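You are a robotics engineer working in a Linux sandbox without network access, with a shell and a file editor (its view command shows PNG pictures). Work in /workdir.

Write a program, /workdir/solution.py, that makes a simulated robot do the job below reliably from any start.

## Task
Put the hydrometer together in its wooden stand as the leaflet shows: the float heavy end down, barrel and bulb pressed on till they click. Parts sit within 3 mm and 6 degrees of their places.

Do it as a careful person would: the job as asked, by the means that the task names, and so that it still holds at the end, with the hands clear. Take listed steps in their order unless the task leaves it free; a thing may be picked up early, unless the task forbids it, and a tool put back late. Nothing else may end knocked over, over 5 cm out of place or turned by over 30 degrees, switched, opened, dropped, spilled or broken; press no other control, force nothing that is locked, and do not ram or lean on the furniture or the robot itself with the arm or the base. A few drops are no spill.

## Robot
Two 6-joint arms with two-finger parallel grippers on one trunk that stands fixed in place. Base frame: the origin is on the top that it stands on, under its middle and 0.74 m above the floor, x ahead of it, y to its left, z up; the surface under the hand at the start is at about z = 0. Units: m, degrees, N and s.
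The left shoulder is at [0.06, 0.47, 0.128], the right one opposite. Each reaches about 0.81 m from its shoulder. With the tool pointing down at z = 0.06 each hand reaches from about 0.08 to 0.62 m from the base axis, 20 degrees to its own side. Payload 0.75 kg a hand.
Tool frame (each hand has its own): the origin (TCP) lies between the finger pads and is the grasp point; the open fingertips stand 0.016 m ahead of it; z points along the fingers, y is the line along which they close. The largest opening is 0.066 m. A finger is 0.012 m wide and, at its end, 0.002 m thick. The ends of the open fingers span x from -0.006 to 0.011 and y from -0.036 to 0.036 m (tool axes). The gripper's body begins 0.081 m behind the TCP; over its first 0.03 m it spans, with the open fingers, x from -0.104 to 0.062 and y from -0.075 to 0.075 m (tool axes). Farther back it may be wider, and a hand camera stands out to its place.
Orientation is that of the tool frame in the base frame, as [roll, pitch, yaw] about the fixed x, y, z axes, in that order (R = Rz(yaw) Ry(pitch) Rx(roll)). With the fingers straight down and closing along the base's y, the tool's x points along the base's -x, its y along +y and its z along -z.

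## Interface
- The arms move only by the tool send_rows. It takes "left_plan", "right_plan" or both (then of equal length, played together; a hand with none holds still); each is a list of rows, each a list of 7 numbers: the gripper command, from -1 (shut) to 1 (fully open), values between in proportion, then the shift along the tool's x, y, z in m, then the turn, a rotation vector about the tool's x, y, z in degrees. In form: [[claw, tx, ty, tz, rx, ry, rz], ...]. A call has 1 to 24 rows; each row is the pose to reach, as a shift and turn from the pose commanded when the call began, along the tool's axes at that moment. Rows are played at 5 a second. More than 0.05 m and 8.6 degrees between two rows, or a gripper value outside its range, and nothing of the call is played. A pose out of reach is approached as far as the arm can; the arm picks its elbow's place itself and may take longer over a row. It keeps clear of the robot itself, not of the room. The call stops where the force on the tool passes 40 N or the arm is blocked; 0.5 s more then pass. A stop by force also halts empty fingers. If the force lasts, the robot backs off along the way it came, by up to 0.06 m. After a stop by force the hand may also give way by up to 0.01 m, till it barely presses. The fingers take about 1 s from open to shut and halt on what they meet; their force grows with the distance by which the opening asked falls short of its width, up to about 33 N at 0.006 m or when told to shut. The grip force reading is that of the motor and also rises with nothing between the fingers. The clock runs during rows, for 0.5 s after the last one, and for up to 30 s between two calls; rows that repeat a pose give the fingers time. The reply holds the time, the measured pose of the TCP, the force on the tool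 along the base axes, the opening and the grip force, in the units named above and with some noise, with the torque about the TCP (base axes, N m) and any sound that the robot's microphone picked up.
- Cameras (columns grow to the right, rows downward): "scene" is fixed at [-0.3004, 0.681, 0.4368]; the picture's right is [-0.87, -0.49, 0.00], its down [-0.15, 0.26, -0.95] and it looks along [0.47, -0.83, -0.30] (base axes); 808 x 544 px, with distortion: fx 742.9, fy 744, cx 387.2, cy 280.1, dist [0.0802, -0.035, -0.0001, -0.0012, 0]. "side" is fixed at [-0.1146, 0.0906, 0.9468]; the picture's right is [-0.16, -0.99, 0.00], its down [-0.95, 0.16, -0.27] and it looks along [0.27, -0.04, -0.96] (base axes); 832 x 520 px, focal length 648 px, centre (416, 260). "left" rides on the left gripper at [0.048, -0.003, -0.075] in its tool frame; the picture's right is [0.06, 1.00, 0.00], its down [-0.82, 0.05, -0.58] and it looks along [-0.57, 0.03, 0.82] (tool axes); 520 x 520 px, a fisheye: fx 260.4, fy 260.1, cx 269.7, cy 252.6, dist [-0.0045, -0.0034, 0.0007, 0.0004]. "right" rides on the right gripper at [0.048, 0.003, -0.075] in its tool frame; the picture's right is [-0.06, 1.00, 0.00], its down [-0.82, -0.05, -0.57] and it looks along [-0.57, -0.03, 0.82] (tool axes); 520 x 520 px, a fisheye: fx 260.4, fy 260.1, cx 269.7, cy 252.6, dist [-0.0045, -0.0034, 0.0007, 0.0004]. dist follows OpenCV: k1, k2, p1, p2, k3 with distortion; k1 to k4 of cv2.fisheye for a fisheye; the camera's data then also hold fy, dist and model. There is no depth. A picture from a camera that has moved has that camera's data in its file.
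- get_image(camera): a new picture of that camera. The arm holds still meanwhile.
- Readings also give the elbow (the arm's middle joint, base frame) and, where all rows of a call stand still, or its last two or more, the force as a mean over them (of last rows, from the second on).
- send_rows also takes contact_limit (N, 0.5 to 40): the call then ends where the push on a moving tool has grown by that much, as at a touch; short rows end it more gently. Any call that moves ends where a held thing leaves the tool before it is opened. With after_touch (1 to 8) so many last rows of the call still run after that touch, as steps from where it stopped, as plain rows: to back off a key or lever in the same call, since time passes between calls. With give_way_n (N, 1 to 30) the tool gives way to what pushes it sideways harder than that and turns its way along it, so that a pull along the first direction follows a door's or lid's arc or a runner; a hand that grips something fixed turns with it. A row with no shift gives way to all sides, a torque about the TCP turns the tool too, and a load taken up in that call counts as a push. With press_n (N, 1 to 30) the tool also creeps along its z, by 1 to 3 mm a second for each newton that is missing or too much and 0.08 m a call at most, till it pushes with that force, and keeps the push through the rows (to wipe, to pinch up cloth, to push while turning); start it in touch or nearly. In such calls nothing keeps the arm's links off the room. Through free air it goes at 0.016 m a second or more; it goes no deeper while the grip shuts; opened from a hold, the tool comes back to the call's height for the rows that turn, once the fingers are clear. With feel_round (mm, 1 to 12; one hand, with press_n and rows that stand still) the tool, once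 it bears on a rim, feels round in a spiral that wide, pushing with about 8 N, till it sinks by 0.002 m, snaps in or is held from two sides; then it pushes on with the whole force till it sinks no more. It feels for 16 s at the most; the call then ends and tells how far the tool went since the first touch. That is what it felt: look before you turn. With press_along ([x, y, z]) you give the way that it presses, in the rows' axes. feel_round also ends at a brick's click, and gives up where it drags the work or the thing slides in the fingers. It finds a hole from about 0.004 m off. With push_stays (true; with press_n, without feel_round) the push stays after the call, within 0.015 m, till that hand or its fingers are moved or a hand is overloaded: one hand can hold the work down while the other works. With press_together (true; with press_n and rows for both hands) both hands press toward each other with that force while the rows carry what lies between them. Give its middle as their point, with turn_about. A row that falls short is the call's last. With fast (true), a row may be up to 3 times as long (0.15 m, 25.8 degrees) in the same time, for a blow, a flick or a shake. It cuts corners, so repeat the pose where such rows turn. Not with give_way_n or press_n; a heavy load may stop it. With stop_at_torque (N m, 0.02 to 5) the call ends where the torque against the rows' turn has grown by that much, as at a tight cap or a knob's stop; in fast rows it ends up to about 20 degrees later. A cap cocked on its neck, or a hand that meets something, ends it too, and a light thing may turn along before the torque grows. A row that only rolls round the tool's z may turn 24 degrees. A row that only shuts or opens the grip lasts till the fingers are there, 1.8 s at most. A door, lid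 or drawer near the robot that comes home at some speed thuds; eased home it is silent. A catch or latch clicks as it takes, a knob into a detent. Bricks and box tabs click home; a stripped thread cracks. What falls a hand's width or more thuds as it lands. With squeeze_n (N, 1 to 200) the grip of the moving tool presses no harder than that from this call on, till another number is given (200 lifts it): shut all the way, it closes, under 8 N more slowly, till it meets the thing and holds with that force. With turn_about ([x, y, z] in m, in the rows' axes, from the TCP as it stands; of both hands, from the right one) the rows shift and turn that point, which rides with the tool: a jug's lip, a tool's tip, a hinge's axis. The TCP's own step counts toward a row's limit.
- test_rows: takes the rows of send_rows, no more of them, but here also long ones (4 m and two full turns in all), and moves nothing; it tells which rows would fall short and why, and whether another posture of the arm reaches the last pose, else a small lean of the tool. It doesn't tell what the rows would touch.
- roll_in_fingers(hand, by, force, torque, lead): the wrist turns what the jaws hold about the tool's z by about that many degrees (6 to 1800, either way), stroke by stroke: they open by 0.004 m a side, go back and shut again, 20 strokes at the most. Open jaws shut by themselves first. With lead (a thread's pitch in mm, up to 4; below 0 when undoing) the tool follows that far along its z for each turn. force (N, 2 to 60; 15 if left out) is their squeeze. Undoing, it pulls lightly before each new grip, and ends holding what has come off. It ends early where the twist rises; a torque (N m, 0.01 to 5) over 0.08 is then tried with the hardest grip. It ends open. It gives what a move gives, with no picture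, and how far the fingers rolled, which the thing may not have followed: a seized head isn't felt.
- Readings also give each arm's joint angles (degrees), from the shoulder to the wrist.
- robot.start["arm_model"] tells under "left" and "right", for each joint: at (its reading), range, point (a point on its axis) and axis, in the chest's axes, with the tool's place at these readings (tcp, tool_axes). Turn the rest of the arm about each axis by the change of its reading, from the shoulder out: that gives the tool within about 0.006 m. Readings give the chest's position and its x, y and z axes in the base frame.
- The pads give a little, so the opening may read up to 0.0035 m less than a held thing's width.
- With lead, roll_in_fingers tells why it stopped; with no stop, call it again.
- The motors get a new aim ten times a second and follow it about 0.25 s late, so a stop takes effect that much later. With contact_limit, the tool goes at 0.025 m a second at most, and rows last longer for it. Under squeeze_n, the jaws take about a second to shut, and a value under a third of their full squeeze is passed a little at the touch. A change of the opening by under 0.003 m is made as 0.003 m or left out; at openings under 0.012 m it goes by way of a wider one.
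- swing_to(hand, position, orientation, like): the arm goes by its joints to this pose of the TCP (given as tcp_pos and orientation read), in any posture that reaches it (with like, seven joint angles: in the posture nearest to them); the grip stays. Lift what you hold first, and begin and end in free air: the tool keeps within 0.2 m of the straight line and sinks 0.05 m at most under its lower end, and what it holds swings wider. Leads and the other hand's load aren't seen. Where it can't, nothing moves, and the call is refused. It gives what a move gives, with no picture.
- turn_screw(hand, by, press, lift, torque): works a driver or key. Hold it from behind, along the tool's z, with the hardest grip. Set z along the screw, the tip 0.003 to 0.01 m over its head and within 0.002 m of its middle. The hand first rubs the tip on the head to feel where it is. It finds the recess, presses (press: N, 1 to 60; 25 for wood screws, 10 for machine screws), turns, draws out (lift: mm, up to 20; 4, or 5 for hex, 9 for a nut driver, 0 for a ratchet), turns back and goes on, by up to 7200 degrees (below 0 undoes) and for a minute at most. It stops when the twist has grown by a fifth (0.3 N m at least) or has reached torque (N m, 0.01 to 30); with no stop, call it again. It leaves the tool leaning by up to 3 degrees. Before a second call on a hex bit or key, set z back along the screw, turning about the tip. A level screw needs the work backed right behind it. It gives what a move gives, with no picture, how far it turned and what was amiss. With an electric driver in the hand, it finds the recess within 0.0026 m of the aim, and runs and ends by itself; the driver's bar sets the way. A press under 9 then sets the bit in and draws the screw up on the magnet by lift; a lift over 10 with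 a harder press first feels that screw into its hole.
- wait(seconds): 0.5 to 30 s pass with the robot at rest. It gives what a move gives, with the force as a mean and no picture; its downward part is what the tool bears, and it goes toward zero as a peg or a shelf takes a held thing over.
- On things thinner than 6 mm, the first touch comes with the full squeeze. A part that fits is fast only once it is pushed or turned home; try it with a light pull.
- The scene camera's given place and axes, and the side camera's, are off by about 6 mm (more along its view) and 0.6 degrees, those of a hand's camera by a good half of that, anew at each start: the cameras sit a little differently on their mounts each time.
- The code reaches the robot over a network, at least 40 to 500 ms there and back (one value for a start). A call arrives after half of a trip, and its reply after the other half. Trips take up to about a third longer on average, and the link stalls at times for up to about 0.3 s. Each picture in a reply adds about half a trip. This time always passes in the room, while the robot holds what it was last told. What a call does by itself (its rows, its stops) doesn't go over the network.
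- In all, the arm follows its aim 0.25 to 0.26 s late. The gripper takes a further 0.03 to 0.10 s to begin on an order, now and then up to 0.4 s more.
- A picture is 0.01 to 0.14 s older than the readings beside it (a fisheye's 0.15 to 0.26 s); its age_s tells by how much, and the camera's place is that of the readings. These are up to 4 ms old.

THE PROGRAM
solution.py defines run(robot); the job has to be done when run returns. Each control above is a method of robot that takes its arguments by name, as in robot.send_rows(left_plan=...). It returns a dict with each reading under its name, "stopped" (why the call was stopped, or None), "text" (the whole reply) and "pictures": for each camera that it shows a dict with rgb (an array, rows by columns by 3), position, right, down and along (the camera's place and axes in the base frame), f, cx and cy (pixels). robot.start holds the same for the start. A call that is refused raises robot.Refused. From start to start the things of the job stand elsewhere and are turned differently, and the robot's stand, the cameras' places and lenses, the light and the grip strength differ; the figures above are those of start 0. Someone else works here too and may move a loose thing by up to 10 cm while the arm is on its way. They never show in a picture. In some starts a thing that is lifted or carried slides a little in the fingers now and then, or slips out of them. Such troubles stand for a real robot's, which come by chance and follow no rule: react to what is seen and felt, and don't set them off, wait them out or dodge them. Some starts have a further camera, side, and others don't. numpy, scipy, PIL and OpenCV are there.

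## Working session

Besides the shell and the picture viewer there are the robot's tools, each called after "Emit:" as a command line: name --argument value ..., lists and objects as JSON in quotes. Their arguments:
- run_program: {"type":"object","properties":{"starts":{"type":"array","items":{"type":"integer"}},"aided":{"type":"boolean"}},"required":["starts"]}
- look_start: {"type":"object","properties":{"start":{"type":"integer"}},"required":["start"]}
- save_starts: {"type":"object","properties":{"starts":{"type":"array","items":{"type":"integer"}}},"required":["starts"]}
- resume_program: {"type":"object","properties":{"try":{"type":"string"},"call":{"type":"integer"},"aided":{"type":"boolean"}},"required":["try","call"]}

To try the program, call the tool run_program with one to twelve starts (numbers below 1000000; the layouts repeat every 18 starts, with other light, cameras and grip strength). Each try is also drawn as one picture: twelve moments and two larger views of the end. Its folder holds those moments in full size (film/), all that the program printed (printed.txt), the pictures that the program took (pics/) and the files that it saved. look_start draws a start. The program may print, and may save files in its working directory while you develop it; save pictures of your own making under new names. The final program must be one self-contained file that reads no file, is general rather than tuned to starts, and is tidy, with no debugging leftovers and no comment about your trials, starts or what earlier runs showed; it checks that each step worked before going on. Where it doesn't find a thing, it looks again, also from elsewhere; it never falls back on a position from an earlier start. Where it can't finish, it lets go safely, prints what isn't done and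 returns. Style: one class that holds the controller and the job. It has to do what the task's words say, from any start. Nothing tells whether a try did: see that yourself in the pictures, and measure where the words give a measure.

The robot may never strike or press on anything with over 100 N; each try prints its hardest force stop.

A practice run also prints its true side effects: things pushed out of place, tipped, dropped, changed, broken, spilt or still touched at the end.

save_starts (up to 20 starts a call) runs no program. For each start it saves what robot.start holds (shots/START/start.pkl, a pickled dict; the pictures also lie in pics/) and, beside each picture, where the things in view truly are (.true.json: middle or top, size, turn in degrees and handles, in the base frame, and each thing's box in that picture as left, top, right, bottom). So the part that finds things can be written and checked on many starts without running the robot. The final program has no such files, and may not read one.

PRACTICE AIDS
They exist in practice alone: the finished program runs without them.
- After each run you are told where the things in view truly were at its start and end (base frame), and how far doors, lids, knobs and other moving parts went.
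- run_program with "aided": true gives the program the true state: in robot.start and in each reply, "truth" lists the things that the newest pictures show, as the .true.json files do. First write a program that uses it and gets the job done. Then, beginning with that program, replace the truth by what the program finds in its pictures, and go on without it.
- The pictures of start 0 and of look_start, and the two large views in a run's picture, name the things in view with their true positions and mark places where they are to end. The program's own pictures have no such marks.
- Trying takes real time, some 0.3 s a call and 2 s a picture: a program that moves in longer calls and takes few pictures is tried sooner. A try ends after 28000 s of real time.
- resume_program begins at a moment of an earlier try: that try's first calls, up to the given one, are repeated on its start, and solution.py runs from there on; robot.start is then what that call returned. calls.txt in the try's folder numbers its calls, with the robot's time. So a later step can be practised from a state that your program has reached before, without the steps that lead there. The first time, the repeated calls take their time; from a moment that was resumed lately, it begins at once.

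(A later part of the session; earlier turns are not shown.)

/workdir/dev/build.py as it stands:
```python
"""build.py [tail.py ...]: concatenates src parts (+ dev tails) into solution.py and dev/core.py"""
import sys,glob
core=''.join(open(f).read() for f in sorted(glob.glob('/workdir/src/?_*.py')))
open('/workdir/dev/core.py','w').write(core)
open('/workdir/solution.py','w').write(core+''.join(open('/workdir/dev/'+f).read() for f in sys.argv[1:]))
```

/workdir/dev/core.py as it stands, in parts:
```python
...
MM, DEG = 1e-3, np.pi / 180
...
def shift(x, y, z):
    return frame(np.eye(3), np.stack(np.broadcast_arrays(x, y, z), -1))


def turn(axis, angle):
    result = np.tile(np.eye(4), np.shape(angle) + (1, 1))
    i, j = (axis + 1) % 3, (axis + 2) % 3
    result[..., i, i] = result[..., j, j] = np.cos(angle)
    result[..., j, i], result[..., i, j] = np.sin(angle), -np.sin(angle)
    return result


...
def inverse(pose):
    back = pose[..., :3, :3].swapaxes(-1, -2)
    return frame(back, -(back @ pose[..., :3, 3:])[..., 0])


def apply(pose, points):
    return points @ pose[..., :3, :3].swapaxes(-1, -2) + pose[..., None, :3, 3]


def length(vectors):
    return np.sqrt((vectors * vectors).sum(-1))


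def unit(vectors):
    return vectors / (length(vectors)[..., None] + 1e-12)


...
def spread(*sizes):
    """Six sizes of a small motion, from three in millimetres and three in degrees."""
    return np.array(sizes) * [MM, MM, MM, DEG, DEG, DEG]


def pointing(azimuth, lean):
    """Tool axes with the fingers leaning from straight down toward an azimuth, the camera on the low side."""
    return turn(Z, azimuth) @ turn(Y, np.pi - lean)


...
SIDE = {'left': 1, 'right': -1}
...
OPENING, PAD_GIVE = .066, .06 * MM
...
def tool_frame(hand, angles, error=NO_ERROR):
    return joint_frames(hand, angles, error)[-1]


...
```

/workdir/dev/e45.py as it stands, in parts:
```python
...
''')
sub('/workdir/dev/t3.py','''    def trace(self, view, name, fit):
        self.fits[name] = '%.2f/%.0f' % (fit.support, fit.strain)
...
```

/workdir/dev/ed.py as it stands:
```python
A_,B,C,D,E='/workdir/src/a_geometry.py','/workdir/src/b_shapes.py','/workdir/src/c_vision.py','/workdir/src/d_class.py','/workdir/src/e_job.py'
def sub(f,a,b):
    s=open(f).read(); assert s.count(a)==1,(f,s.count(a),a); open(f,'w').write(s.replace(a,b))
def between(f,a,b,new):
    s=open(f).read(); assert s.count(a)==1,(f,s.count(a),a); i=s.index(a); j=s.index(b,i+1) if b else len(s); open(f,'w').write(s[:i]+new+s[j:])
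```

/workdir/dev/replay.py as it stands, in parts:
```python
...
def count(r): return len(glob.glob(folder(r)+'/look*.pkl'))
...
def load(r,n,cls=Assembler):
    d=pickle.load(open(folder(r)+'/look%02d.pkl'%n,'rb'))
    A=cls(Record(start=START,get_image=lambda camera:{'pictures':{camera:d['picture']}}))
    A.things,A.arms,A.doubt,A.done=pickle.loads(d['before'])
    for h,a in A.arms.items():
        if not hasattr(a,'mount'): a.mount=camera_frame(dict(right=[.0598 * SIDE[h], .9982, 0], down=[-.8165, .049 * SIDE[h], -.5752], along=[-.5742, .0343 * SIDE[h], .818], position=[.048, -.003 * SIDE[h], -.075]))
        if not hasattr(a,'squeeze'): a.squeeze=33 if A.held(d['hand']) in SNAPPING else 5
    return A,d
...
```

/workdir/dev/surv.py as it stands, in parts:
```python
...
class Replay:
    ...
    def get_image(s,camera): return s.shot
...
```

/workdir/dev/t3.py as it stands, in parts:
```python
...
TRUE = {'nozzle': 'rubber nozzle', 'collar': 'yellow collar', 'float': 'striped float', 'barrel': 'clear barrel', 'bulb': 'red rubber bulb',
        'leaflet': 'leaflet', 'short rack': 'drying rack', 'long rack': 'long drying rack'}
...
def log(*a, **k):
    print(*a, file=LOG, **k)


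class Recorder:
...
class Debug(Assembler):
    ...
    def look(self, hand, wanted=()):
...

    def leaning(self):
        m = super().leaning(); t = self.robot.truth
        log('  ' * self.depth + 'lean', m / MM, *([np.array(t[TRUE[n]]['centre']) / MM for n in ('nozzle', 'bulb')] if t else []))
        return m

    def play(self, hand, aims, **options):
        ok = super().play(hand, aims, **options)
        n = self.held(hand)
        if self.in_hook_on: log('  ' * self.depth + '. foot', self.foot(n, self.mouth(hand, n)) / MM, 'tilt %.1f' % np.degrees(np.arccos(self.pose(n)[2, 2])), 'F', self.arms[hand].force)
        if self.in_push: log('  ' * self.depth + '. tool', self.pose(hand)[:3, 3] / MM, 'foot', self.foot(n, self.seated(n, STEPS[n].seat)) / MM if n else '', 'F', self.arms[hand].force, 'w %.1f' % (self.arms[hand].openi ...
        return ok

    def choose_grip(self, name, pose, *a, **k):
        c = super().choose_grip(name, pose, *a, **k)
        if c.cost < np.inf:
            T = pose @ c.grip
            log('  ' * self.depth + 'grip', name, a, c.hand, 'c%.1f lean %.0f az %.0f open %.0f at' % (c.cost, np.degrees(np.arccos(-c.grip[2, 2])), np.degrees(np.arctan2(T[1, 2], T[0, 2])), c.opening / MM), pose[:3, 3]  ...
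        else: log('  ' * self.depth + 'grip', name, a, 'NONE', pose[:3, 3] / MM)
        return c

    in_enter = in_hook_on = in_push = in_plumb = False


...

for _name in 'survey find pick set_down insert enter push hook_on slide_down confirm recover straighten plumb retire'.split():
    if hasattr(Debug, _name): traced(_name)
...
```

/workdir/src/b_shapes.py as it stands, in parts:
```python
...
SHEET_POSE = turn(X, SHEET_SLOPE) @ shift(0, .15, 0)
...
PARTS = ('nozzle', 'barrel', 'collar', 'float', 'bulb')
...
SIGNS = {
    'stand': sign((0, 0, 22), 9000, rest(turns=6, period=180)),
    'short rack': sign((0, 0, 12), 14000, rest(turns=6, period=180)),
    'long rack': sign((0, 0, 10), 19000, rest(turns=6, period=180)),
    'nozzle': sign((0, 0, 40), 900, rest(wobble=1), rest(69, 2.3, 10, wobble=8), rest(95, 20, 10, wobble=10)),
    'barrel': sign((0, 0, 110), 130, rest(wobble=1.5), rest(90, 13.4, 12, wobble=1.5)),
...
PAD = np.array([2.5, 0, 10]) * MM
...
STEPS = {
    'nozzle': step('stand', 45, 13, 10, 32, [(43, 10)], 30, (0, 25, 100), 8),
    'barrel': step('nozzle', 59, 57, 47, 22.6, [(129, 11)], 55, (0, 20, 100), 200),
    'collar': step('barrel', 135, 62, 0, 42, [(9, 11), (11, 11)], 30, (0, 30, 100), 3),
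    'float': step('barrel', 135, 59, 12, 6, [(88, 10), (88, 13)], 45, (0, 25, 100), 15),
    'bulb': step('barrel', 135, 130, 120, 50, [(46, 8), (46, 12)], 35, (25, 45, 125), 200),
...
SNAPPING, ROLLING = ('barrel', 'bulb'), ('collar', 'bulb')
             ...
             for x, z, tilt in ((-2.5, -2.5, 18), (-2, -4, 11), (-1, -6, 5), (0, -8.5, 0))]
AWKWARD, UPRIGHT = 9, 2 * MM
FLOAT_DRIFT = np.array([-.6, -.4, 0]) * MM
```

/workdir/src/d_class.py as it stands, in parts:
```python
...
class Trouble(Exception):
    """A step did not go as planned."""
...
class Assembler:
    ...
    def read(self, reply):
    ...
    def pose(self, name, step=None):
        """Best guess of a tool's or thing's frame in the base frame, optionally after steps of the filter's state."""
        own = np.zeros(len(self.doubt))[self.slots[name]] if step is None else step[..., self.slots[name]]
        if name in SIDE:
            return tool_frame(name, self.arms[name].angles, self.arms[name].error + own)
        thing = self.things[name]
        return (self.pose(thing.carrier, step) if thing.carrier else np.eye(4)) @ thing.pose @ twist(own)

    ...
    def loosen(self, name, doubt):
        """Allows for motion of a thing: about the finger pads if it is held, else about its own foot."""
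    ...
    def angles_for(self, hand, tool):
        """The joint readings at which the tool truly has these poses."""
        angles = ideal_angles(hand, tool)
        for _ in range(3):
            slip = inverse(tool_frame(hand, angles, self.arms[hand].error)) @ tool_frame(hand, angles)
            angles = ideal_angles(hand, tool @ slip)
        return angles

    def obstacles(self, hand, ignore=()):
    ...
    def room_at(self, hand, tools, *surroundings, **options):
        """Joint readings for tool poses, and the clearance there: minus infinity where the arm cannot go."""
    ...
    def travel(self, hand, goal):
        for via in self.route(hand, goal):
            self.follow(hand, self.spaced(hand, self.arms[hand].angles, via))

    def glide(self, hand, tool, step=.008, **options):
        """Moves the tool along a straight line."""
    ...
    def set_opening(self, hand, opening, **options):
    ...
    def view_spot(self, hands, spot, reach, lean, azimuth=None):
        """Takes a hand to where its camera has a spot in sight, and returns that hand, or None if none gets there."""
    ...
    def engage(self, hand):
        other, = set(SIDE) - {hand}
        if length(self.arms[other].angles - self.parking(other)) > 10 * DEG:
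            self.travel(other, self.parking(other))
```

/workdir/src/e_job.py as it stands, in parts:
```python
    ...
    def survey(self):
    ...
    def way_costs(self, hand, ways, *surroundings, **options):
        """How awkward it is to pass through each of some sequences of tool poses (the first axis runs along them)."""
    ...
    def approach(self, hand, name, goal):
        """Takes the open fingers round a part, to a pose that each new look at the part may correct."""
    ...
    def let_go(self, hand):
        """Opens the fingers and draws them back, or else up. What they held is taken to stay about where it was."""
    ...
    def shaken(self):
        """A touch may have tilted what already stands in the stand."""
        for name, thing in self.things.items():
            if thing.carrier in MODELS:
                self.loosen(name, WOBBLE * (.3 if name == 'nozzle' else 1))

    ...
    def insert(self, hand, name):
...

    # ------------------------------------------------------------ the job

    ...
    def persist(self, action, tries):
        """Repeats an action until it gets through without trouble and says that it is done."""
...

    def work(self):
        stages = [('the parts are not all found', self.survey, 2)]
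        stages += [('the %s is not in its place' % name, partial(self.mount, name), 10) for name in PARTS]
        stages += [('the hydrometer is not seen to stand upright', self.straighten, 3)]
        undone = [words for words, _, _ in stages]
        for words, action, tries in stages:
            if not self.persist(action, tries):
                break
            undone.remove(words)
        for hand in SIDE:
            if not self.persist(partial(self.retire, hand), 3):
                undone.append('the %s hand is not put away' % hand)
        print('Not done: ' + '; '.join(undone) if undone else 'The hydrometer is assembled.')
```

Emit:
run_program --starts '[187,188,189,190]' --aided false

```text
start 187: the program ran to its end; ended at 369 s after 263 calls; force stops 0; side effects: none; picture: runs/044_start187/film.png
truly, at the start (base frame, m): rubber nozzle middle [0.217, 0.096, 0.03], turned 165.0 degrees; yellow collar middle [0.173, -0.067, 0.011], turned -23.0 degrees; striped float middle [0.054, 0.103, 0.056], turned 100.0 degrees; clear barrel middle [0.07, -0.275, 0.076], turned 108.0 degrees; red rubber bulb middle [0.222, 0.307, 0.023], turned 58.0 degrees; drying rack middle [0.056, -0.232, 0.025], turned 108.0 degrees; long drying rack middle [0.038, 0.186, 0.02], turned 100.0 degrees
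truly, at the end (base frame, m): rubber nozzle middle [0.12, -0.019, 0.04], turned 164.0 degrees; yellow collar middle [0.12, -0.02, 0.064], turned -39.0 degrees; striped float middle [0.121, -0.019, 0.117], turned 110.0 degrees; clear barrel middle [0.12, -0.02, 0.125], turned 46.0 degrees; red rubber bulb middle [0.12, -0.02, 0.213], turned -24.0 degrees; drying rack middle [0.056, -0.232, 0.025], turned 108.0 degrees
The hydrometer is assembled.

start 188: the program ran to its end; ended at 444 s after 277 calls; force stops 0; side effects: none; picture: runs/044_start188/film.png
truly, at the start (base frame, m): rubber nozzle middle [0.203, -0.013, 0.03], turned -77.0 degrees; yellow collar middle [0.284, 0.174, 0.007], turned -35.0 degrees; striped float middle [0.14, 0.135, 0.056], turned 90.0 degrees; clear barrel middle [0.013, -0.252, 0.076], turned 70.0 degrees; red rubber bulb middle [0.028, 0.249, 0.023], turned -54.0 degrees; long drying rack middle [0.14, 0.22, 0.02], turned 90.0 degrees; drying rack middle [0.028, -0.21, 0.025], turned 70.0 degrees
truly, at the end (base frame, m): rubber nozzle middle [0.12, -0.019, 0.04], turned -80.0 degrees; yellow collar middle [0.121, -0.02, 0.064], turned 24.0 degrees; striped float middle [0.121, -0.019, 0.117], turned 81.0 degrees; clear barrel middle [0.121, -0.019, 0.125], turned -13.0 degrees; red rubber bulb middle [0.121, -0.02, 0.213], turned 13.0 degrees; long drying rack middle [0.14, 0.22, 0.02], turned 90.0 degrees
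The hydrometer is assembled.

start 189: the program ran to its end; ended at 390 s after 281 calls; force stops 0; side effects: none; picture: runs/044_start189/film.png
truly, at the start (base frame, m): rubber nozzle middle [0.094, -0.006, 0.03], turned 114.0 degrees; yellow collar middle [0.258, -0.086, 0.007], turned 165.0 degrees; striped float middle [0.128, -0.109, 0.056], turned -98.0 degrees; clear barrel middle [0.146, 0.241, 0.076], turned -115.0 degrees; red rubber bulb middle [0.232, -0.3, 0.023], turned -174.0 degrees; leaflet middle [0.445, 0.012, 0.133], turned -100.0 degrees; drying rack middle [0.127, 0.2, 0.025], turned -115.0 degrees; long drying rack middle [0.116, -0.193, 0.02], turned -98.0 degrees
truly, at the end (base frame, m): rubber nozzle middle [0.18, 0.02, 0.04], turned 175.0 degrees; yellow collar middle [0.18, 0.02, 0.064], turned 173.0 degrees; striped float middle [0.18, 0.02, 0.117], turned -132.0 degrees; clear barrel middle [0.18, 0.02, 0.125], turned -14.0 degrees; red rubber bulb middle [0.18, 0.02, 0.213], turned -79.0 degrees; drying rack middle [0.127, 0.2, 0.025], turned -115.0 degrees; long drying rack middle [0.116, -0.193, 0.02], turned -98.0 degrees
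The hydrometer is assembled.

start 190: the program ran to its end; ended at 410 s after 281 calls; force stops 0; side effects: none; picture: runs/044_start190/film.png
truly, at the start (base frame, m): rubber nozzle middle [0.054, 0.311, 0.03], turned 105.0 degrees; yellow collar middle [0.242, -0.167, 0.007], turned -96.0 degrees; striped float middle [0.16, -0.135, 0.056], turned -90.0 degrees; clear barrel middle [0.089, 0.207, 0.076], turned -98.0 degrees; red rubber bulb middle [0.037, -0.125, 0.023], turned -17.0 degrees; leaflet middle [0.403, 0.046, 0.133], turned -96.0 degrees; long drying rack middle [0.16, -0.22, 0.02], turned -90.0 degrees; drying rack middle [0.083, 0.163, 0.025], turned -98.0 degrees
truly, at the end (base frame, m): rubber nozzle middle [0.18, 0.02, 0.04], turned -163.0 degrees; yellow collar middle [0.18, 0.019, 0.064], turned -117.0 degrees; striped float middle [0.18, 0.02, 0.117], turned -109.0 degrees; clear barrel middle [0.179, 0.02, 0.125], turned -27.0 degrees; red rubber bulb middle [0.179, 0.02, 0.213], turned -80.0 degrees; long drying rack middle [0.16, -0.221, 0.02], turned -90.0 degrees; leaflet middle [0.403, 0.046, 0.133], turned -96.0 degrees
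Trouble: there is no free way for the left arm
Trouble: the collar has moved
The hydrometer is assembled.
```

```bash
cd /workdir; cp solution.py backups/solution_run044.py; cp -r src backups/src_run044; ls runs/044_start190; ls runs/044_start190/film | head -20; cat runs/044_start190/printed.txt
```

```text
calls.txt
film
film.png
pics
printed.txt
solution.py
00_0s.png
01_29s.png
02_49s.png
03_80s.png
04_102s.png
05_129s.png
06_154s.png
07_195s.png
08_231s.png
09_284s.png
10_335s.png
11_410s.png
Trouble: there is no free way for the left arm
Trouble: the collar has moved
The hydrometer is assembled.
```

View /workdir/runs/044_start190/film.png

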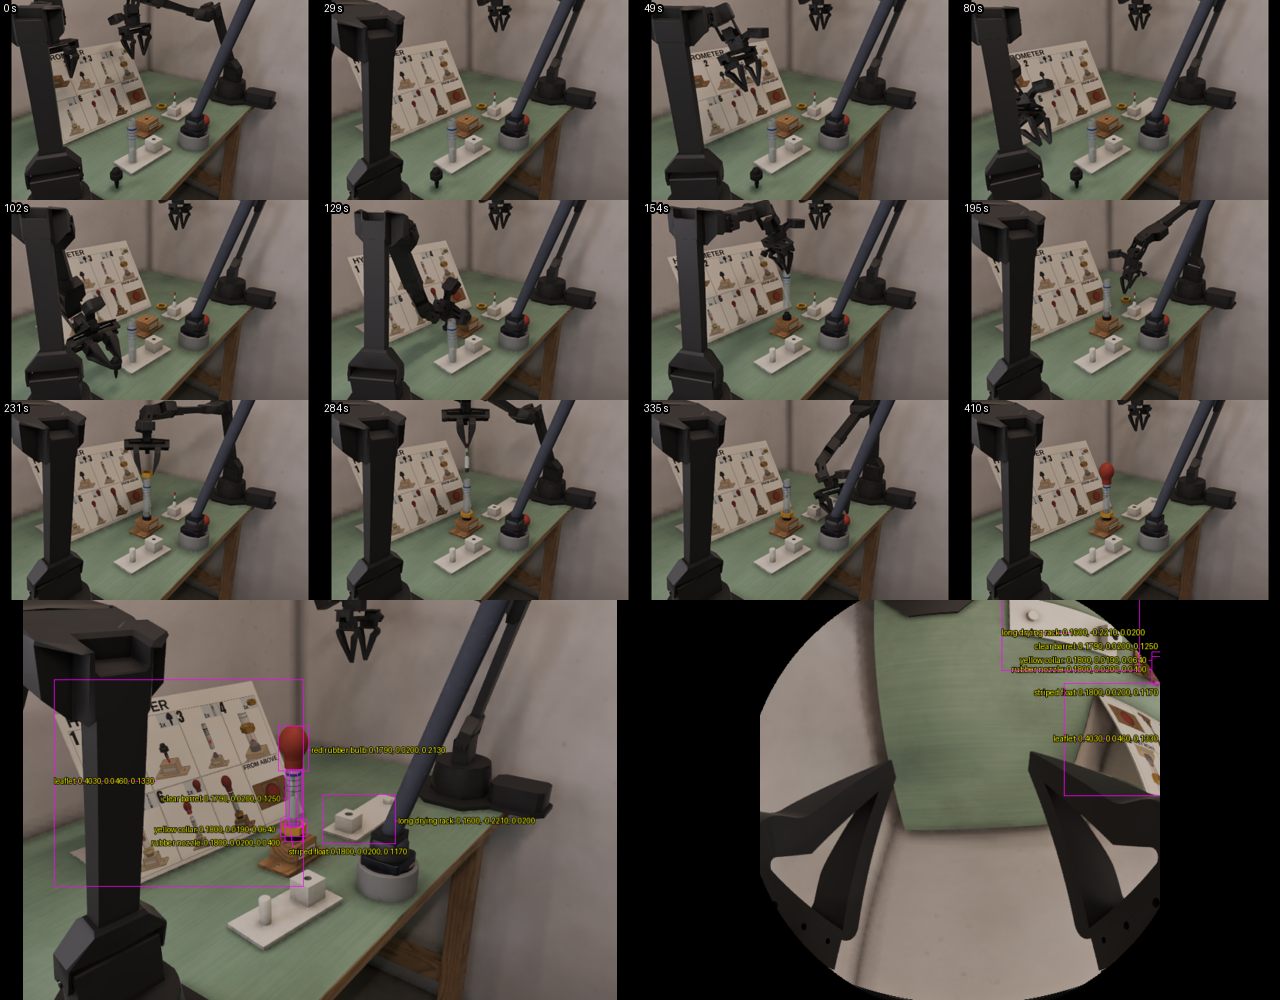

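```bash
cd /workdir; ls start0/pics; ls shots | head -50; ls shots/0 shots/0/pics; python - <<'EOF'
import json,glob
for f in sorted(glob.glob('/workdir/shots/0/pics/*side*.true.json')+glob.glob('/workdir/shots/0/*side*.true.json')): print(f); print(open(f).read()[:3000])
EOF
ls v
```

```text
000_left.json
000_left.png
000_right.json
000_right.png
000_scene.json
000_scene.png
000_side.json
000_side.png
0
1
10
11
12
13
14
15
16
17
18
19
2
20
21
22
23
24
25
26
27
28
29
3
30
31
32
33
34
35
4
5
500
501
6
7
8
9
shots/0:
pics
start.pkl

shots/0/pics:
000_left.json
000_left.png
000_left.true.json
000_right.json
000_right.png
000_right.true.json
000_scene.json
000_scene.png
000_scene.true.json
000_side.json
000_side.png
000_side.true.json
/workdir/shots/0/pics/000_side.true.json
{"time_s": 0.0, "things": [{"name": "rubber nozzle", "centre": [0.102, 0.014, 0.03], "size": [0.032, 0.032, 0.059], "yaw": 128.0, "tilt": 0, "foot_top_z": [0.0, 0.059], "box": [430, 278, 453, 302]}, {"name": "yellow collar", "centre": [0.048, -0.17, 0.007], "size": [0.042, 0.042, 0.014], "yaw": 114.0, "tilt": 0, "foot_top_z": [0.0, 0.014], "box": [555, 295, 588, 325]}, {"name": "striped float", "centre": [0.16, -0.135, 0.056], "size": [0.014, 0.014, 0.095], "yaw": -90.0, "tilt": 0, "foot_top_z": [0.008, 0.103], "box": [529, 218, 545, 240]}, {"name": "clear barrel", "centre": [0.229, 0.239, 0.076], "size": [0.027, 0.027, 0.135], "yaw": -126.0, "tilt": 0, "foot_top_z": [0.008, 0.143], "box": [249, 199, 287, 247]}, {"name": "red rubber bulb", "centre": [0.261, -0.094, 0.023], "size": [0.05, 0.05, 0.072], "yaw": 74.0, "tilt": 78, "foot_top_z": [-0.009, 0.055], "box": [467, 164, 515, 197]}, {"name": "leaflet", "centre": [0.456, -0.037, 0.133], "size": [0.42, 0.193, 0.265], "yaw": -103.0, "tilt": 0, "foot_top_z":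 [0.0, 0.265], "box": [283, 0, 585, 141]}, {"name": "drying rack", "centre": [0.203, 0.203, 0.025], "size": [0.17, 0.08, 0.05], "yaw": -126.0, "tilt": 0, "foot_top_z": [0.0, 0.05], "box": [243, 207, 367, 299]}, {"name": "long drying rack", "centre": [0.16, -0.22, 0.02], "size": [0.24, 0.08, 0.04], "yaw": -90.0, "tilt": 0, "foot_top_z": [0.0, 0.04], "box": [502, 196, 668, 272]}]}
a.png
b.png
log0.pkl
log1.pkl
o0.txt
o1.txt
pecks.pkl
scene0.png
scene1.png
scene2.png
side0.png
side1.png
side2.png
state0.pkl
state1.pkl
state10.pkl
state11.pkl
state12.pkl
state13.pkl
state14.pkl
state15.pkl
state16.pkl
state17.pkl
state2.pkl
state3.pkl
state4.pkl
state5.pkl
state6.pkl
state7.pkl
state8.pkl
state9.pkl
```

View /workdir/start0/pics/000_scene.png

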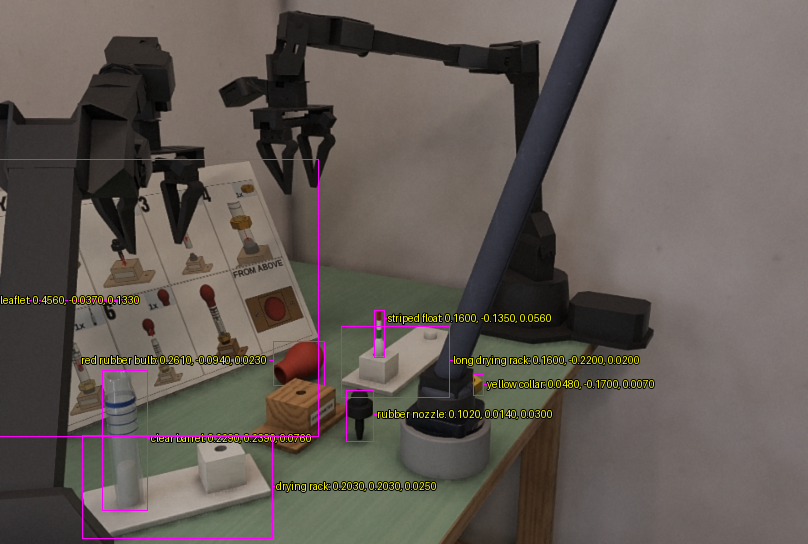

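```bash
cd /workdir; ls runs | head -30; for d in runs/00[1-6]*; do echo $d $(ls $d/pics 2>/dev/null | wc -l) $(ls $d | tr '\n' ' '); done; ls pics | head
```

```text
003_start0
004_start0
004_start2
005_start0
006_start0
007_start0
008_start0
008_start6
009_start0
010_start0
011_start0
012_start0
013_start0
014_start0
015_start0
016_start9
017_start9
018_start9
019_start108
019_start109
019_start110
019_start111
019_start112
019_start113
019_start114
019_start115
019_start116
020_start117
020_start118
020_start119
runs/003_start0 12 calls.txt film film.png log.pkl pics printed.txt solution.py
runs/004_start0 8 calls.txt film film.png log.pkl pics printed.txt solution.py
runs/004_start2 8 calls.txt film film.png log.pkl pics printed.txt solution.py
runs/005_start0 10 calls.txt film film.png log.pkl pics pics.pkl printed.txt solution.py
runs/006_start0 8 calls.txt film film.png log.pkl pics printed.txt solution.py
```

```bash
cd /workdir/dev; cat > t11.py <<'EOF'


def run(robot):
    R = Recorder(robot); A = Debug(R)
    A.survey()
    sheet = A.pose('leaflet') @ SHEET_POSE
    print(sheet[:3, 3], sheet[:3, Z])
    n = 0
    for px, py in ((.155, .05), (.05, -.08), (-.155, -.08), (-.05, -.08), (.155, -.08), (.05, .05), (-.05, .05)):
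        spot = apply(sheet, np.array([[px, py, 0]]))[0]
        az = np.arctan2(-sheet[Y, Z], -sheet[X, Z])
        best = None
        for hand in SIDE:
            for far in (.11, .12, .13, .15, .17):
                for lean in (27, 17, 37, 7):
                    for da in (0, 15, -15):
                        T = pointing(az + da * DEG, lean * DEG)
                        cam = T @ A.arms[hand].mount
                        T = shift(*spot - cam[:3, Z] * far - cam[:3, 3]) @ T
                        q, g = A.room_at(hand, T[None], OPENING, A.obstacles(hand))
                        c = far + abs(lean - 27) * .001 + abs(da) * .001
                        if g[0] > .008 and (best is None or c < best[0]): best = c, hand, q[0]
        if best is None: continue
        try:
            A.engage(best[1]); A.travel(best[1], best[2])
        except Trouble as t:
            print(t); continue
        p = robot.get_image(camera=best[1])['pictures'][best[1]]
        cv2.imwrite('leaf%d.png' % n, p['rgb'][:, :, ::-1]); n += 1; print(px, py, best[:2])
EOF
python build.py t3.py t11.py
```

```text
(no output)
```

Emit:
run_program --starts '[0]' --aided true

```text
start 0: the program ran to its end; ended at 134 s after 56 calls; force stops 0; side effects: none; picture: runs/045_start0/film.png
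truly, at the start (base frame, m): rubber nozzle middle [0.102, 0.014, 0.03], turned 128.0 degrees; yellow collar middle [0.048, -0.17, 0.007], turned 114.0 degrees; striped float middle [0.16, -0.135, 0.056], turned -90.0 degrees; clear barrel middle [0.229, 0.239, 0.076], turned -126.0 degrees; red rubber bulb middle [0.261, -0.094, 0.023], turned 74.0 degrees; leaflet middle [0.456, -0.037, 0.133], turned -103.0 degrees; drying rack middle [0.203, 0.203, 0.025], turned -126.0 degrees; long drying rack middle [0.16, -0.22, 0.02], turned -90.0 degrees
truly, at the end (base frame, m): rubber nozzle middle [0.102, 0.014, 0.03], turned 128.0 degrees; yellow collar middle [0.048, -0.17, 0.007], turned 114.0 degrees; striped float middle [0.16, -0.135, 0.056], turned -90.0 degrees; clear barrel middle [0.229, 0.239, 0.076], turned -126.0 degrees; red rubber bulb middle [0.261, -0.094, 0.023], turned 74.0 degrees; leaflet middle [0.456, -0.037, 0.133], turned -103.0 degrees; drying rack middle [0.203, 0.203, 0.025], turned -126.0 degrees; long drying rack middle [0.16, -0.22, 0.02], turned -90.0 degrees
[ 0.4 -0.   0.1] [-0.9  0.2  0.5]
0.155 0.05 (0.13, 'right')
0.05 -0.08 (0.13, 'left')
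-0.155 -0.08 (0.13, 'left')
-0.05 -0.08 (0.13, 'left')
0.155 -0.08 (0.13, 'right')
0.05 0.05 (0.13, 'right')
-0.05 0.05 (0.13, 'left')
```

```bash
cd /workdir/runs/045_start0; python - <<'EOF'
import cv2,numpy as np
ims=[cv2.resize((255*(cv2.imread('leaf%d.png'%i)[70:400,120:420]/255.)**.7).astype(np.uint8),None,fx=1.6,fy=1.6,interpolation=cv2.INTER_CUBIC) for i in (0,2,3,1,4,5)]
cv2.imwrite('/workdir/v/a.png',np.vstack([np.hstack(ims[:3]),np.hstack(ims[3:])]))
EOF
```

```text
(no output)
```

View /workdir/v/a.png

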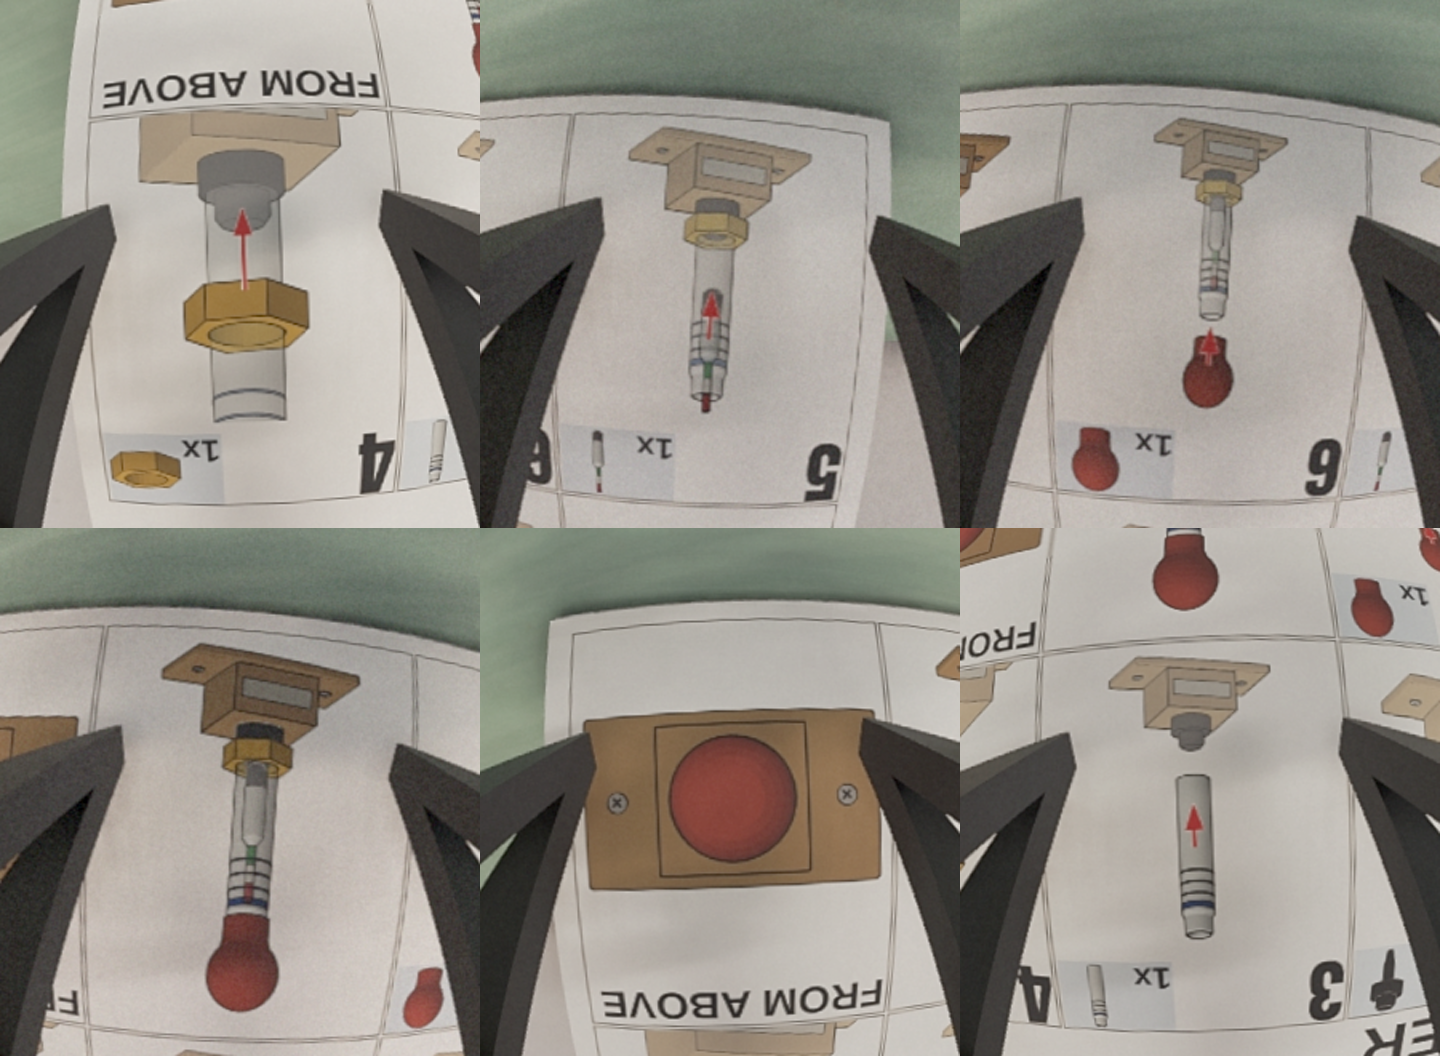

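```bash
cd /workdir/dev; cat replay.py; cat > cy.py <<'EOF'
import sys,glob,pickle,numpy as np
from core import *
for d in sorted(glob.glob('/workdir/runs/%s_start*'%sys.argv[1])):
    rows=[]
    for f in sorted(glob.glob(d+'/look*.pkl'),key=lambda f:int(f.split('look')[1][:-4])):
        D=pickle.load(open(f,'rb')); t=D['truth'].get('yellow collar')
        if not t: continue
        things,arms,doubt,done=pickle.loads(D['before'])
        c=things.get('collar')
        if c is None: continue
        def pose(n):
            if n in SIDE: return tool_frame(n,arms[n].angles,arms[n].error)
            th=things[n]; return (pose(th.carrier) if th.carrier else np.eye(4))@th.pose
        T=pose('collar'); est=np.degrees(np.arctan2(T[1,0],T[0,0]))
        st=np.degrees(np.arctan2(pose('stand')[1,0],pose('stand')[0,0])) if 'stand' in things else np.nan
        rows.append((c.carrier,t['yaw'],(est-t['yaw'])%60,t['centre'][2],st))
    free=[r for r in rows if r[0] is None]; held=[r for r in rows if r[0] in SIDE]; on=[r for r in rows if r[0]=='barrel']
    print(d[-3:],'free est-true %.0f'%free[-1][2],'| held',' '.join('%.0f(%.0f)'%r[1:3] for r in held),'| on',' '.join('%.0f'%r[1] for r in on[:2]+on[-1:]),'(%.0f)'%on[-1][2],'stand %.1f'%on[0][4])
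EOF
python cy.py 043; python cy.py 030
```

```text
"""helpers to replay a saved look"""
import sys,glob,pickle,os
from core import *
import vis
np.set_printoptions(precision=1, suppress=True, linewidth=200)
def folder(r): 
    a=r.split(':'); return glob.glob('/workdir/runs/%03d_start%s'%(int(a[0]),a[1] if len(a)>1 else '*'))[0]
def count(r): return len(glob.glob(folder(r)+'/look*.pkl'))
START=vis.load(0)
def load(r,n,cls=Assembler):
    d=pickle.load(open(folder(r)+'/look%02d.pkl'%n,'rb'))
    A=cls(Record(start=START,get_image=lambda camera:{'pictures':{camera:d['picture']}}))
    A.things,A.arms,A.doubt,A.done=pickle.loads(d['before'])
    for h,a in A.arms.items():
        if not hasattr(a,'mount'): a.mount=camera_frame(dict(right=[.0598 * SIDE[h], .9982, 0], down=[-.8165, .049 * SIDE[h], -.5752], along=[-.5742, .0343 * SIDE[h], .818], position=[.048, -.003 * SIDE[h], -.075]))
        if not hasattr(a,'squeeze'): a.squeeze=33 if A.held(d['hand']) in SNAPPING else 5
    return A,d
def overlay(A,v):
    im = cv2.resize((255 * (v.picture['rgb'][:, :, ::-1] / 255.) ** .7).astype(np.uint8), None, fx=2, fy=2, interpolation=cv2.INTER_CUBIC)
    for n in A.things:
        if n == 'leaflet': continue
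        e = A.visible_edges(v, n, A.expected(v.hand, n).pose, A.others(v, n))
        for u in e.pixels[e.shown]: cv2.circle(im, tuple(int(a * 16) for a in (u + .5) * 2 - .5), 14, (255, 0, 255) if getattr(v,'seen',{n:1})[n] else (0, 0, 255), -1, shift=4)
    return im
175 free est-true 30 | held -37(31) -80(29) -80(29) -80(29) | on -80 -80 -80 (30) stand 89.3
176 free est-true 30 | held -76(30) -139(30) -139(30) -139(30) | on -138 -138 -138 (30) stand 90.7
177 free est-true 27 | held -46(25) 174(24) 174(24) 174(24) | on -178 -178 -178 (27) stand 87.0
178 free est-true 31 | held -123(31) -28(29) -28(30) -28(30) | on -40 -40 -40 (30) stand 90.3
179 free est-true 30 | held 160(30) 101(30) 101(30) 101(30) 101(31) | on 88 88 88 (30) stand 90.4
180 free est-true 32 | held 114(32) 80(31) 80(32) 80(32) | on 77 77 77 (32) stand 91.9
181 free est-true 32 | held 2(32) -48(30) -49(30) -49(30) | on -38 -38 -38 (30) stand 89.9
182 free est-true 29 | held -49(29) -59(29) -60(29) 40(29) 40(29) 40(29) | on 40 40 40 (29) stand 89.0
183 free est-true 32 | held -135(32) -30(40) -29(39) -29(40) -29(34) -29(32) | on -25 -25 -25 (31) stand 90.0
184 free est-true 29 | held -43(29) -122(21) -122(25) -122(25) -122(26) | on -120 -120 -120 (30) stand 89.6
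185 free est-true 30 | held 34(31) -10(30) -10(30) -10(30) | on -11 -11 -11 (30) stand 90.4
186 free est-true 31 | held 167(32) 169(30) 169(30) 168(31) | on 154 154 154 (30) stand 90.4
151 free est-true 30 | held -28(30) -81(30) -82(31) -82(31) | on -82 -82 -81 (30) stand 90.4
152 free est-true 30 | held -36(31) 29(30) 30(30) 30(30) | on 19 19 15 (34) stand 90.0
153 free est-true 30 | held 166(28) 172(28) 171(29) 171(29) | on 163 163 163 (29) stand 89.4
155 free est-true 31 | held -42(29) -30(29) -30(30) -30(30) -29(29) | on -27 -27 -28 (31) stand 90.4
156 free est-true 29 | held 82(29) 41(31) 41(31) 41(31) | on 39 39 38 (31) stand 90.8
157 free est-true 31 | held -36(31) -79(30) -79(30) -79(30) | on -79 -79 -79 (30) stand 90.1
158 free est-true 31 | held -77(31) -160(31) -160(31) -160(31) | on -136 -136 -137 (31) stand 90.9
159 free est-true 29 | held -36(29) -29(29) -29(29) -29(28) | on -30 -30 -31 (29) stand 89.0
160 free est-true 29 | held -123(28) 11(30) 12(29) 12(29) | on 14 14 14 (30) stand 90.1
161 free est-true 30 | held 161(30) 100(30) 100(30) 100(30) | on 99 99 99 (30) stand 90.3
162 free est-true 31 | held 114(31) 80(30) 80(31) 80(30) | on 80 80 79 (31) stand 90.7
163 free est-true 30 | held -1(30) 10(30) 11(30) 10(30) | on 8 8 8 (30) stand 90.1
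```

```bash
cd /workdir/dev; cat > e47.py <<'EOF'
from ed import *
between(E,"    def leaning(self):","    # ------------------------------------------------------------ the job",'''    # ------------------------------------------------------------ setting parts right in their places

    def pinch(self, name, ways, costs):
        """Closes a hand lightly on a part that is in its place. Of some ways, each beginning with a grip, the best."""
        ways = np.array([ways[0] @ shift(0, 0, -.05), *ways])
        costs = {one: costs + self.way_costs(one, ways, OPENING, self.obstacles(one, (name,))) for one in SIDE}
        hand = min(SIDE, key=lambda one: costs[one].min())
        if costs[hand].min() == np.inf:
            raise Trouble('the %s cannot be reached in its place' % name)
        before, grip = ways[:2, costs[hand].argmin()]
        offset = shift(*-self.pose(name)[:3, 3]) @ grip
        self.engage(hand)
        self.set_opening(hand, OPENING)
        self.travel(hand, self.angles_for(hand, before))
        self.approach(hand, name, lambda: shift(*self.pose(name)[:3, 3]) @ offset)
        self.set_opening(hand, 0, squeeze_n=3)
        self.arms[hand].wide = OPENING
        return hand

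    def collar_miss(self):
        """The least turn that points a corner of the collar to the stand's front, as seen from above."""
        hand = self.view_spot(SIDE, self.pose('collar')[:3, 3], .17, 0)
        if not hand or not self.look(hand).seen['collar']:
            raise Trouble('the collar is not seen on the barrel')
        corner = (inverse(self.pose('stand')) @ self.pose('collar'))[:2, X]
        return -np.arctan2(corner[Y], corner[X]) % (60 * DEG) - 30 * DEG

    def square_collar(self):
        """The collar spins as it slides down the barrel, so it is turned from the side to lie as the leaflet shows."""
        azimuths, leans = (values.ravel() * DEG for values in np.meshgrid(range(0, 360, 6), range(50, 91, 5)))
        grips = shift(*SIGNS['collar'].mark[0]) @ pointing(azimuths, leans) @ inverse(shift(*PAD))
        for _ in range(5):
            miss = self.collar_miss()
            if abs(miss) < SQUARE:
                return True
            ways = [self.pose('collar') @ turn(Z, miss * share) @ grips for share in (0, .5, 1)]
            hand = self.pinch('collar', ways + [ways[-1] @ shift(0, 0, -.05)], np.abs(leans - 60 * DEG))
            collar = self.pose('collar')
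            self.things['collar'].pose = self.things['collar'].pose @ turn(Z, miss)
            self.loosen('collar', spread(.5, .5, .5, 1, 1, 10))
            self.glide(hand, self.pose('collar') @ inverse(collar) @ self.pose(hand))
            self.let_go(hand)
            self.shaken()
        raise Trouble('the collar does not stay as it is turned')

    def leaning(self):
        """How far the bulb's middle is from the stand's axis, as seen from two sides."""
        self.shaken()
        for azimuth in (135 * DEG, 225 * DEG):
            hand = self.view_spot(SIDE, self.pose('stand')[:3, 3] + (0, 0, .14), .16, 30 * DEG, azimuth)
            if not hand or False in map(self.look(hand).seen.get, SNAPPING):
                raise Trouble('the hydrometer does not look whole')
        return (apply(self.pose('bulb'), SIGNS['bulb'].mark)[0] - self.pose('stand')[:3, 3]) * (1, 1, 0)

    def straighten(self):
        """The snapped joints keep any slight tilt. A light pinch across the lean sets the bulb over the stand."""
        spot = STEPS['bulb'].grips[0]
        azimuths, leans = (values.ravel() * DEG for values in np.meshgrid(range(0, 360, 10), range(-40, 61, 10)))
        grips = pointing(azimuths, leans) @ inverse(spot.pad)
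        for _ in range(6):
            miss = self.leaning()
            if length(miss) < UPRIGHT:
                return True
            middle = (self.pose('bulb') @ shift(0, 0, spot.height))[:3, 3] - miss * min(1, 4 * MM / length(miss))
            askew = 1 - (grips[:, :3, Y] @ unit(miss)) ** 2
            self.let_go(self.pinch('bulb', [shift(*middle) @ grips], 6 * askew + np.abs(leans - 20 * DEG)))
        raise Trouble('the hydrometer leans in its stand')

''')
sub(B,"AWKWARD, UPRIGHT = 9, 2 * MM","AWKWARD, UPRIGHT, SQUARE = 9, 2 * MM, 2.5 * DEG")
between(E,"    def work(self):","        for hand in SIDE:\n            if not self.persist(partial(self.retire",'''    def work(self):
        """Takes the steps in their order. One that fails ends the work, unless the later ones can do without it."""
        steps = [('the %s is not in its place' % name, partial(self.mount, name), 10, True) for name in PARTS]
        steps.insert(0, ('the parts are not all found', self.survey, 2, True))
        steps.insert(4, ('the collar is not turned as the leaflet shows', self.square_collar, 3, False))
        steps.append(('the hydrometer is not seen to stand upright', self.straighten, 3, False))
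        undone = [words for words, *_ in steps]
        for words, action, tries, needed in steps:
            if self.persist(action, tries):
                undone.remove(words)
            elif needed:
                break
''')
sub('/workdir/dev/t3.py',"straighten plumb retire'","straighten plumb retire square_collar pinch'")
sub('/workdir/dev/t3.py',"    def play(self","""    def collar_miss(self):
        m = super().collar_miss(); t = self.robot.truth
        log('  ' * self.depth + 'collar miss %.1f' % (m / DEG), 'true %.0f' % (-t[TRUE['collar']]['yaw'] % 60 - 30) if t else '')
        return m

    def play(self""")
sub('/workdir/dev/t3.py',"        if self.in_push: log(","        if self.in_square_collar and self.pose(hand)[2, 3] < .08: log('  ' * self.depth + '. pad', (inverse(self.pose('collar')) @ self.pose(hand) @ shift(*PAD))[:3, 3] / MM, 'F', self.arms[hand].force, 'w %.1f' % (self.arms[hand].opening / MM))\n        if self.in_push: log(")
sub('/workdir/dev/t3.py',"in_enter = in_hook_on","in_square_collar = in_enter = in_hook_on")
EOF
python e47.py && python build.py t3.py; cat > cp.py <<'EOF'
from replay import *
for d in sorted(glob.glob('/workdir/runs/0[234][390]_start*')):
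    run=d.split('/')[-1]
    if run[:3] not in ('029','030','043'): continue
    r='%d:%s'%(int(run[:3]),run.split('start')[1])
    for n in range(20,count(r)):
        A,D=load(r,n)
        if 'collar' in A.done: break
    else: continue
    azimuths, leans = (values.ravel() * DEG for values in np.meshgrid(range(0, 360, 6), list(range(50, 91, 5))+[-50,-55,-60]))
    grips = shift(*SIGNS['collar'].mark[0]) @ pointing(azimuths, leans) @ inverse(shift(*PAD))
    out=[]
    for miss in (-30*DEG,10*DEG,30*DEG):
        ways = [A.pose('collar') @ turn(Z, miss * share) @ grips for share in (0, .5, 1)]
        ways=np.array([ways[0]@shift(0,0,-.05)]+ways+[ways[-1] @ shift(0, 0, -.05)])
        c={h:A.way_costs(h,ways,OPENING,A.obstacles(h,('collar',)))+np.abs(np.abs(leans)-60*DEG) for h in SIDE}
        h=min(c,key=lambda h:c[h].min()); i=c[h].argmin(); T=ways[1,i]
        out.append('%s c%.1f lean %.0f az %.0f n%d'%(h[0],c[h][i],leans[i]/DEG,np.degrees(np.arctan2(T[1,2],T[0,2])),sum(np.isfinite(x).sum() for x in c.values())))
    print(r,int(r.split(':')[1])%18,n,' | '.join(out))
EOF
python cp.py
```

```text
29:140 14 34 l c0.4 lean 60 az -106 n62 | l c0.4 lean 60 az -148 n98 | l c0.4 lean 60 az -136 n62
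29:141 15 33 l c0.4 lean 60 az -120 n78 | r c0.4 lean 60 az 120 n120 | l c0.4 lean 60 az -150 n78
29:142 16 37 r c0.4 lean 60 az 173 n77 | r c0.4 lean 60 az 89 n128 | r c0.4 lean 60 az 143 n77
29:143 17 33 l c0.4 lean 60 az -98 n64 | l c0.4 lean 60 az -104 n120 | l c0.4 lean 60 az -129 n64
29:144 0 34 l c0.4 lean 60 az -129 n63 | l c0.4 lean 60 az -165 n104 | l c0.4 lean 60 az -159 n63
29:145 1 33 r c0.4 lean 60 az 164 n67 | l c0.4 lean 60 az -106 n116 | r c0.4 lean 60 az 133 n67
29:146 2 46 r c0.5 lean 60 az 167 n149 | r c0.4 lean 60 az 173 n203 | r c0.5 lean 60 az 137 n149
29:147 3 33 l c0.4 lean 60 az -146 n117 | l c0.4 lean 60 az -176 n184 | l c0.4 lean 60 az -176 n117
29:148 4 33 l c0.4 lean 60 az -142 n95 | l c0.4 lean 60 az -172 n142 | l c0.4 lean 60 az -172 n95
29:149 5 33 l c0.4 lean 60 az -103 n104 | r c0.4 lean 60 az 100 n151 | l c0.4 lean 60 az -133 n104
29:150 6 33 l c0.4 lean 60 az -139 n95 | l c0.4 lean 60 az -151 n140 | l c0.4 lean 60 az -169 n95
29:154 10 34 l c0.4 lean 60 az -102 n28 | l c0.4 lean 60 az -114 n62 | l c0.4 lean 60 az -132 n28
30:151 7 35 r c0.4 lean 60 az -170 n184 | r c0.4 lean 60 az 172 n246 | r c0.4 lean 60 az 160 n184
30:152 8 33 r c0.4 lean 60 az 175 n171 | r c0.4 lean 60 az 175 n241 | r c0.4 lean 60 az 145 n171
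30:153 9 33 l c0.4 lean 60 az -108 n68 | l c0.4 lean 60 az -102 n105 | l c0.4 lean 60 az -138 n68
30:155 11 34 l c0.4 lean 60 az -123 n85 | l c0.4 lean 60 az -99 n133 | l c0.4 lean 60 az -153 n85
30:156 12 34 r c0.4 lean 60 az 135 n83 | r c0.4 lean 60 az 105 n128 | r c0.4 lean 60 az 105 n83
30:157 13 33 l c0.4 lean 60 az -103 n47 | l c0.4 lean 60 az -115 n83 | l c0.4 lean 60 az -133 n47
30:158 14 33 l c0.4 lean 60 az -112 n62 | l c0.4 lean 60 az -106 n97 | l c0.4 lean 60 az -142 n62
30:159 15 37 l c0.4 lean 60 az -127 n90 | l c0.4 lean 60 az -158 n140 | l c0.4 lean 60 az -158 n90
30:160 16 34 r c0.4 lean 60 az 170 n74 | r c0.4 lean 60 az 92 n130 | r c0.4 lean 60 az 140 n74
30:161 17 33 l c0.4 lean 60 az -99 n65 | l c0.4 lean 60 az -99 n116 | l c0.4 lean 60 az -129 n65
30:162 0 33 l c0.4 lean 60 az -123 n73 | r c0.4 lean 60 az 134 n110 | l c0.4 lean 60 az -153 n73
30:163 1 35 l c0.4 lean 60 az -106 n75 | l c0.4 lean 60 az -112 n124 | l c0.4 lean 60 az -136 n75
43:175 13 33 l c0.4 lean 60 az -105 n44 | l c0.4 lean 60 az -140 n75 | l c0.4 lean 60 az -134 n44
43:176 14 33 r c0.5 lean 60 az 126 n46 | r c0.5 lean 60 az 120 n77 | r c0.5 lean 60 az 97 n46
43:177 15 33 l c0.4 lean 60 az -103 n84 | l c0.4 lean 60 az -109 n129 | l c0.4 lean 60 az -134 n84
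43:178 16 33 r c0.4 lean 60 az 176 n72 | r c0.4 lean 60 az 92 n125 | r c0.4 lean 60 az 146 n72
43:179 17 34 l c0.4 lean 60 az -98 n81 | l c0.4 lean 60 az -104 n139 | l c0.4 lean 60 az -128 n81
43:180 0 33 l c0.4 lean 60 az -137 n77 | l c0.4 lean 60 az -168 n120 | l c0.4 lean 60 az -168 n77
43:181 1 33 r c0.4 lean 60 az 154 n73 | r c0.4 lean 60 az 142 n128 | r c0.4 lean 60 az 124 n73
43:182 2 39 r c0.4 lean 60 az 177 n150 | r c0.4 lean 60 az 171 n199 | r c0.4 lean 60 az 147 n150
43:183 3 35 l c0.4 lean 60 az -150 n119 | r c0.4 lean 60 az 174 n187 | l c0.4 lean 60 az 180 n119
43:184 4 34 l c0.4 lean 60 az -120 n75 | r c0.4 lean 60 az 144 n116 | l c0.4 lean 60 az -150 n75
43:185 5 33 l c0.4 lean 60 az -100 n85 | l c0.4 lean 60 az -112 n137 | l c0.4 lean 60 az -130 n85
43:186 6 34 l c0.4 lean 60 az -134 n93 | r c0.4 lean 60 az 130 n133 | l c0.4 lean 60 az -164 n93
```

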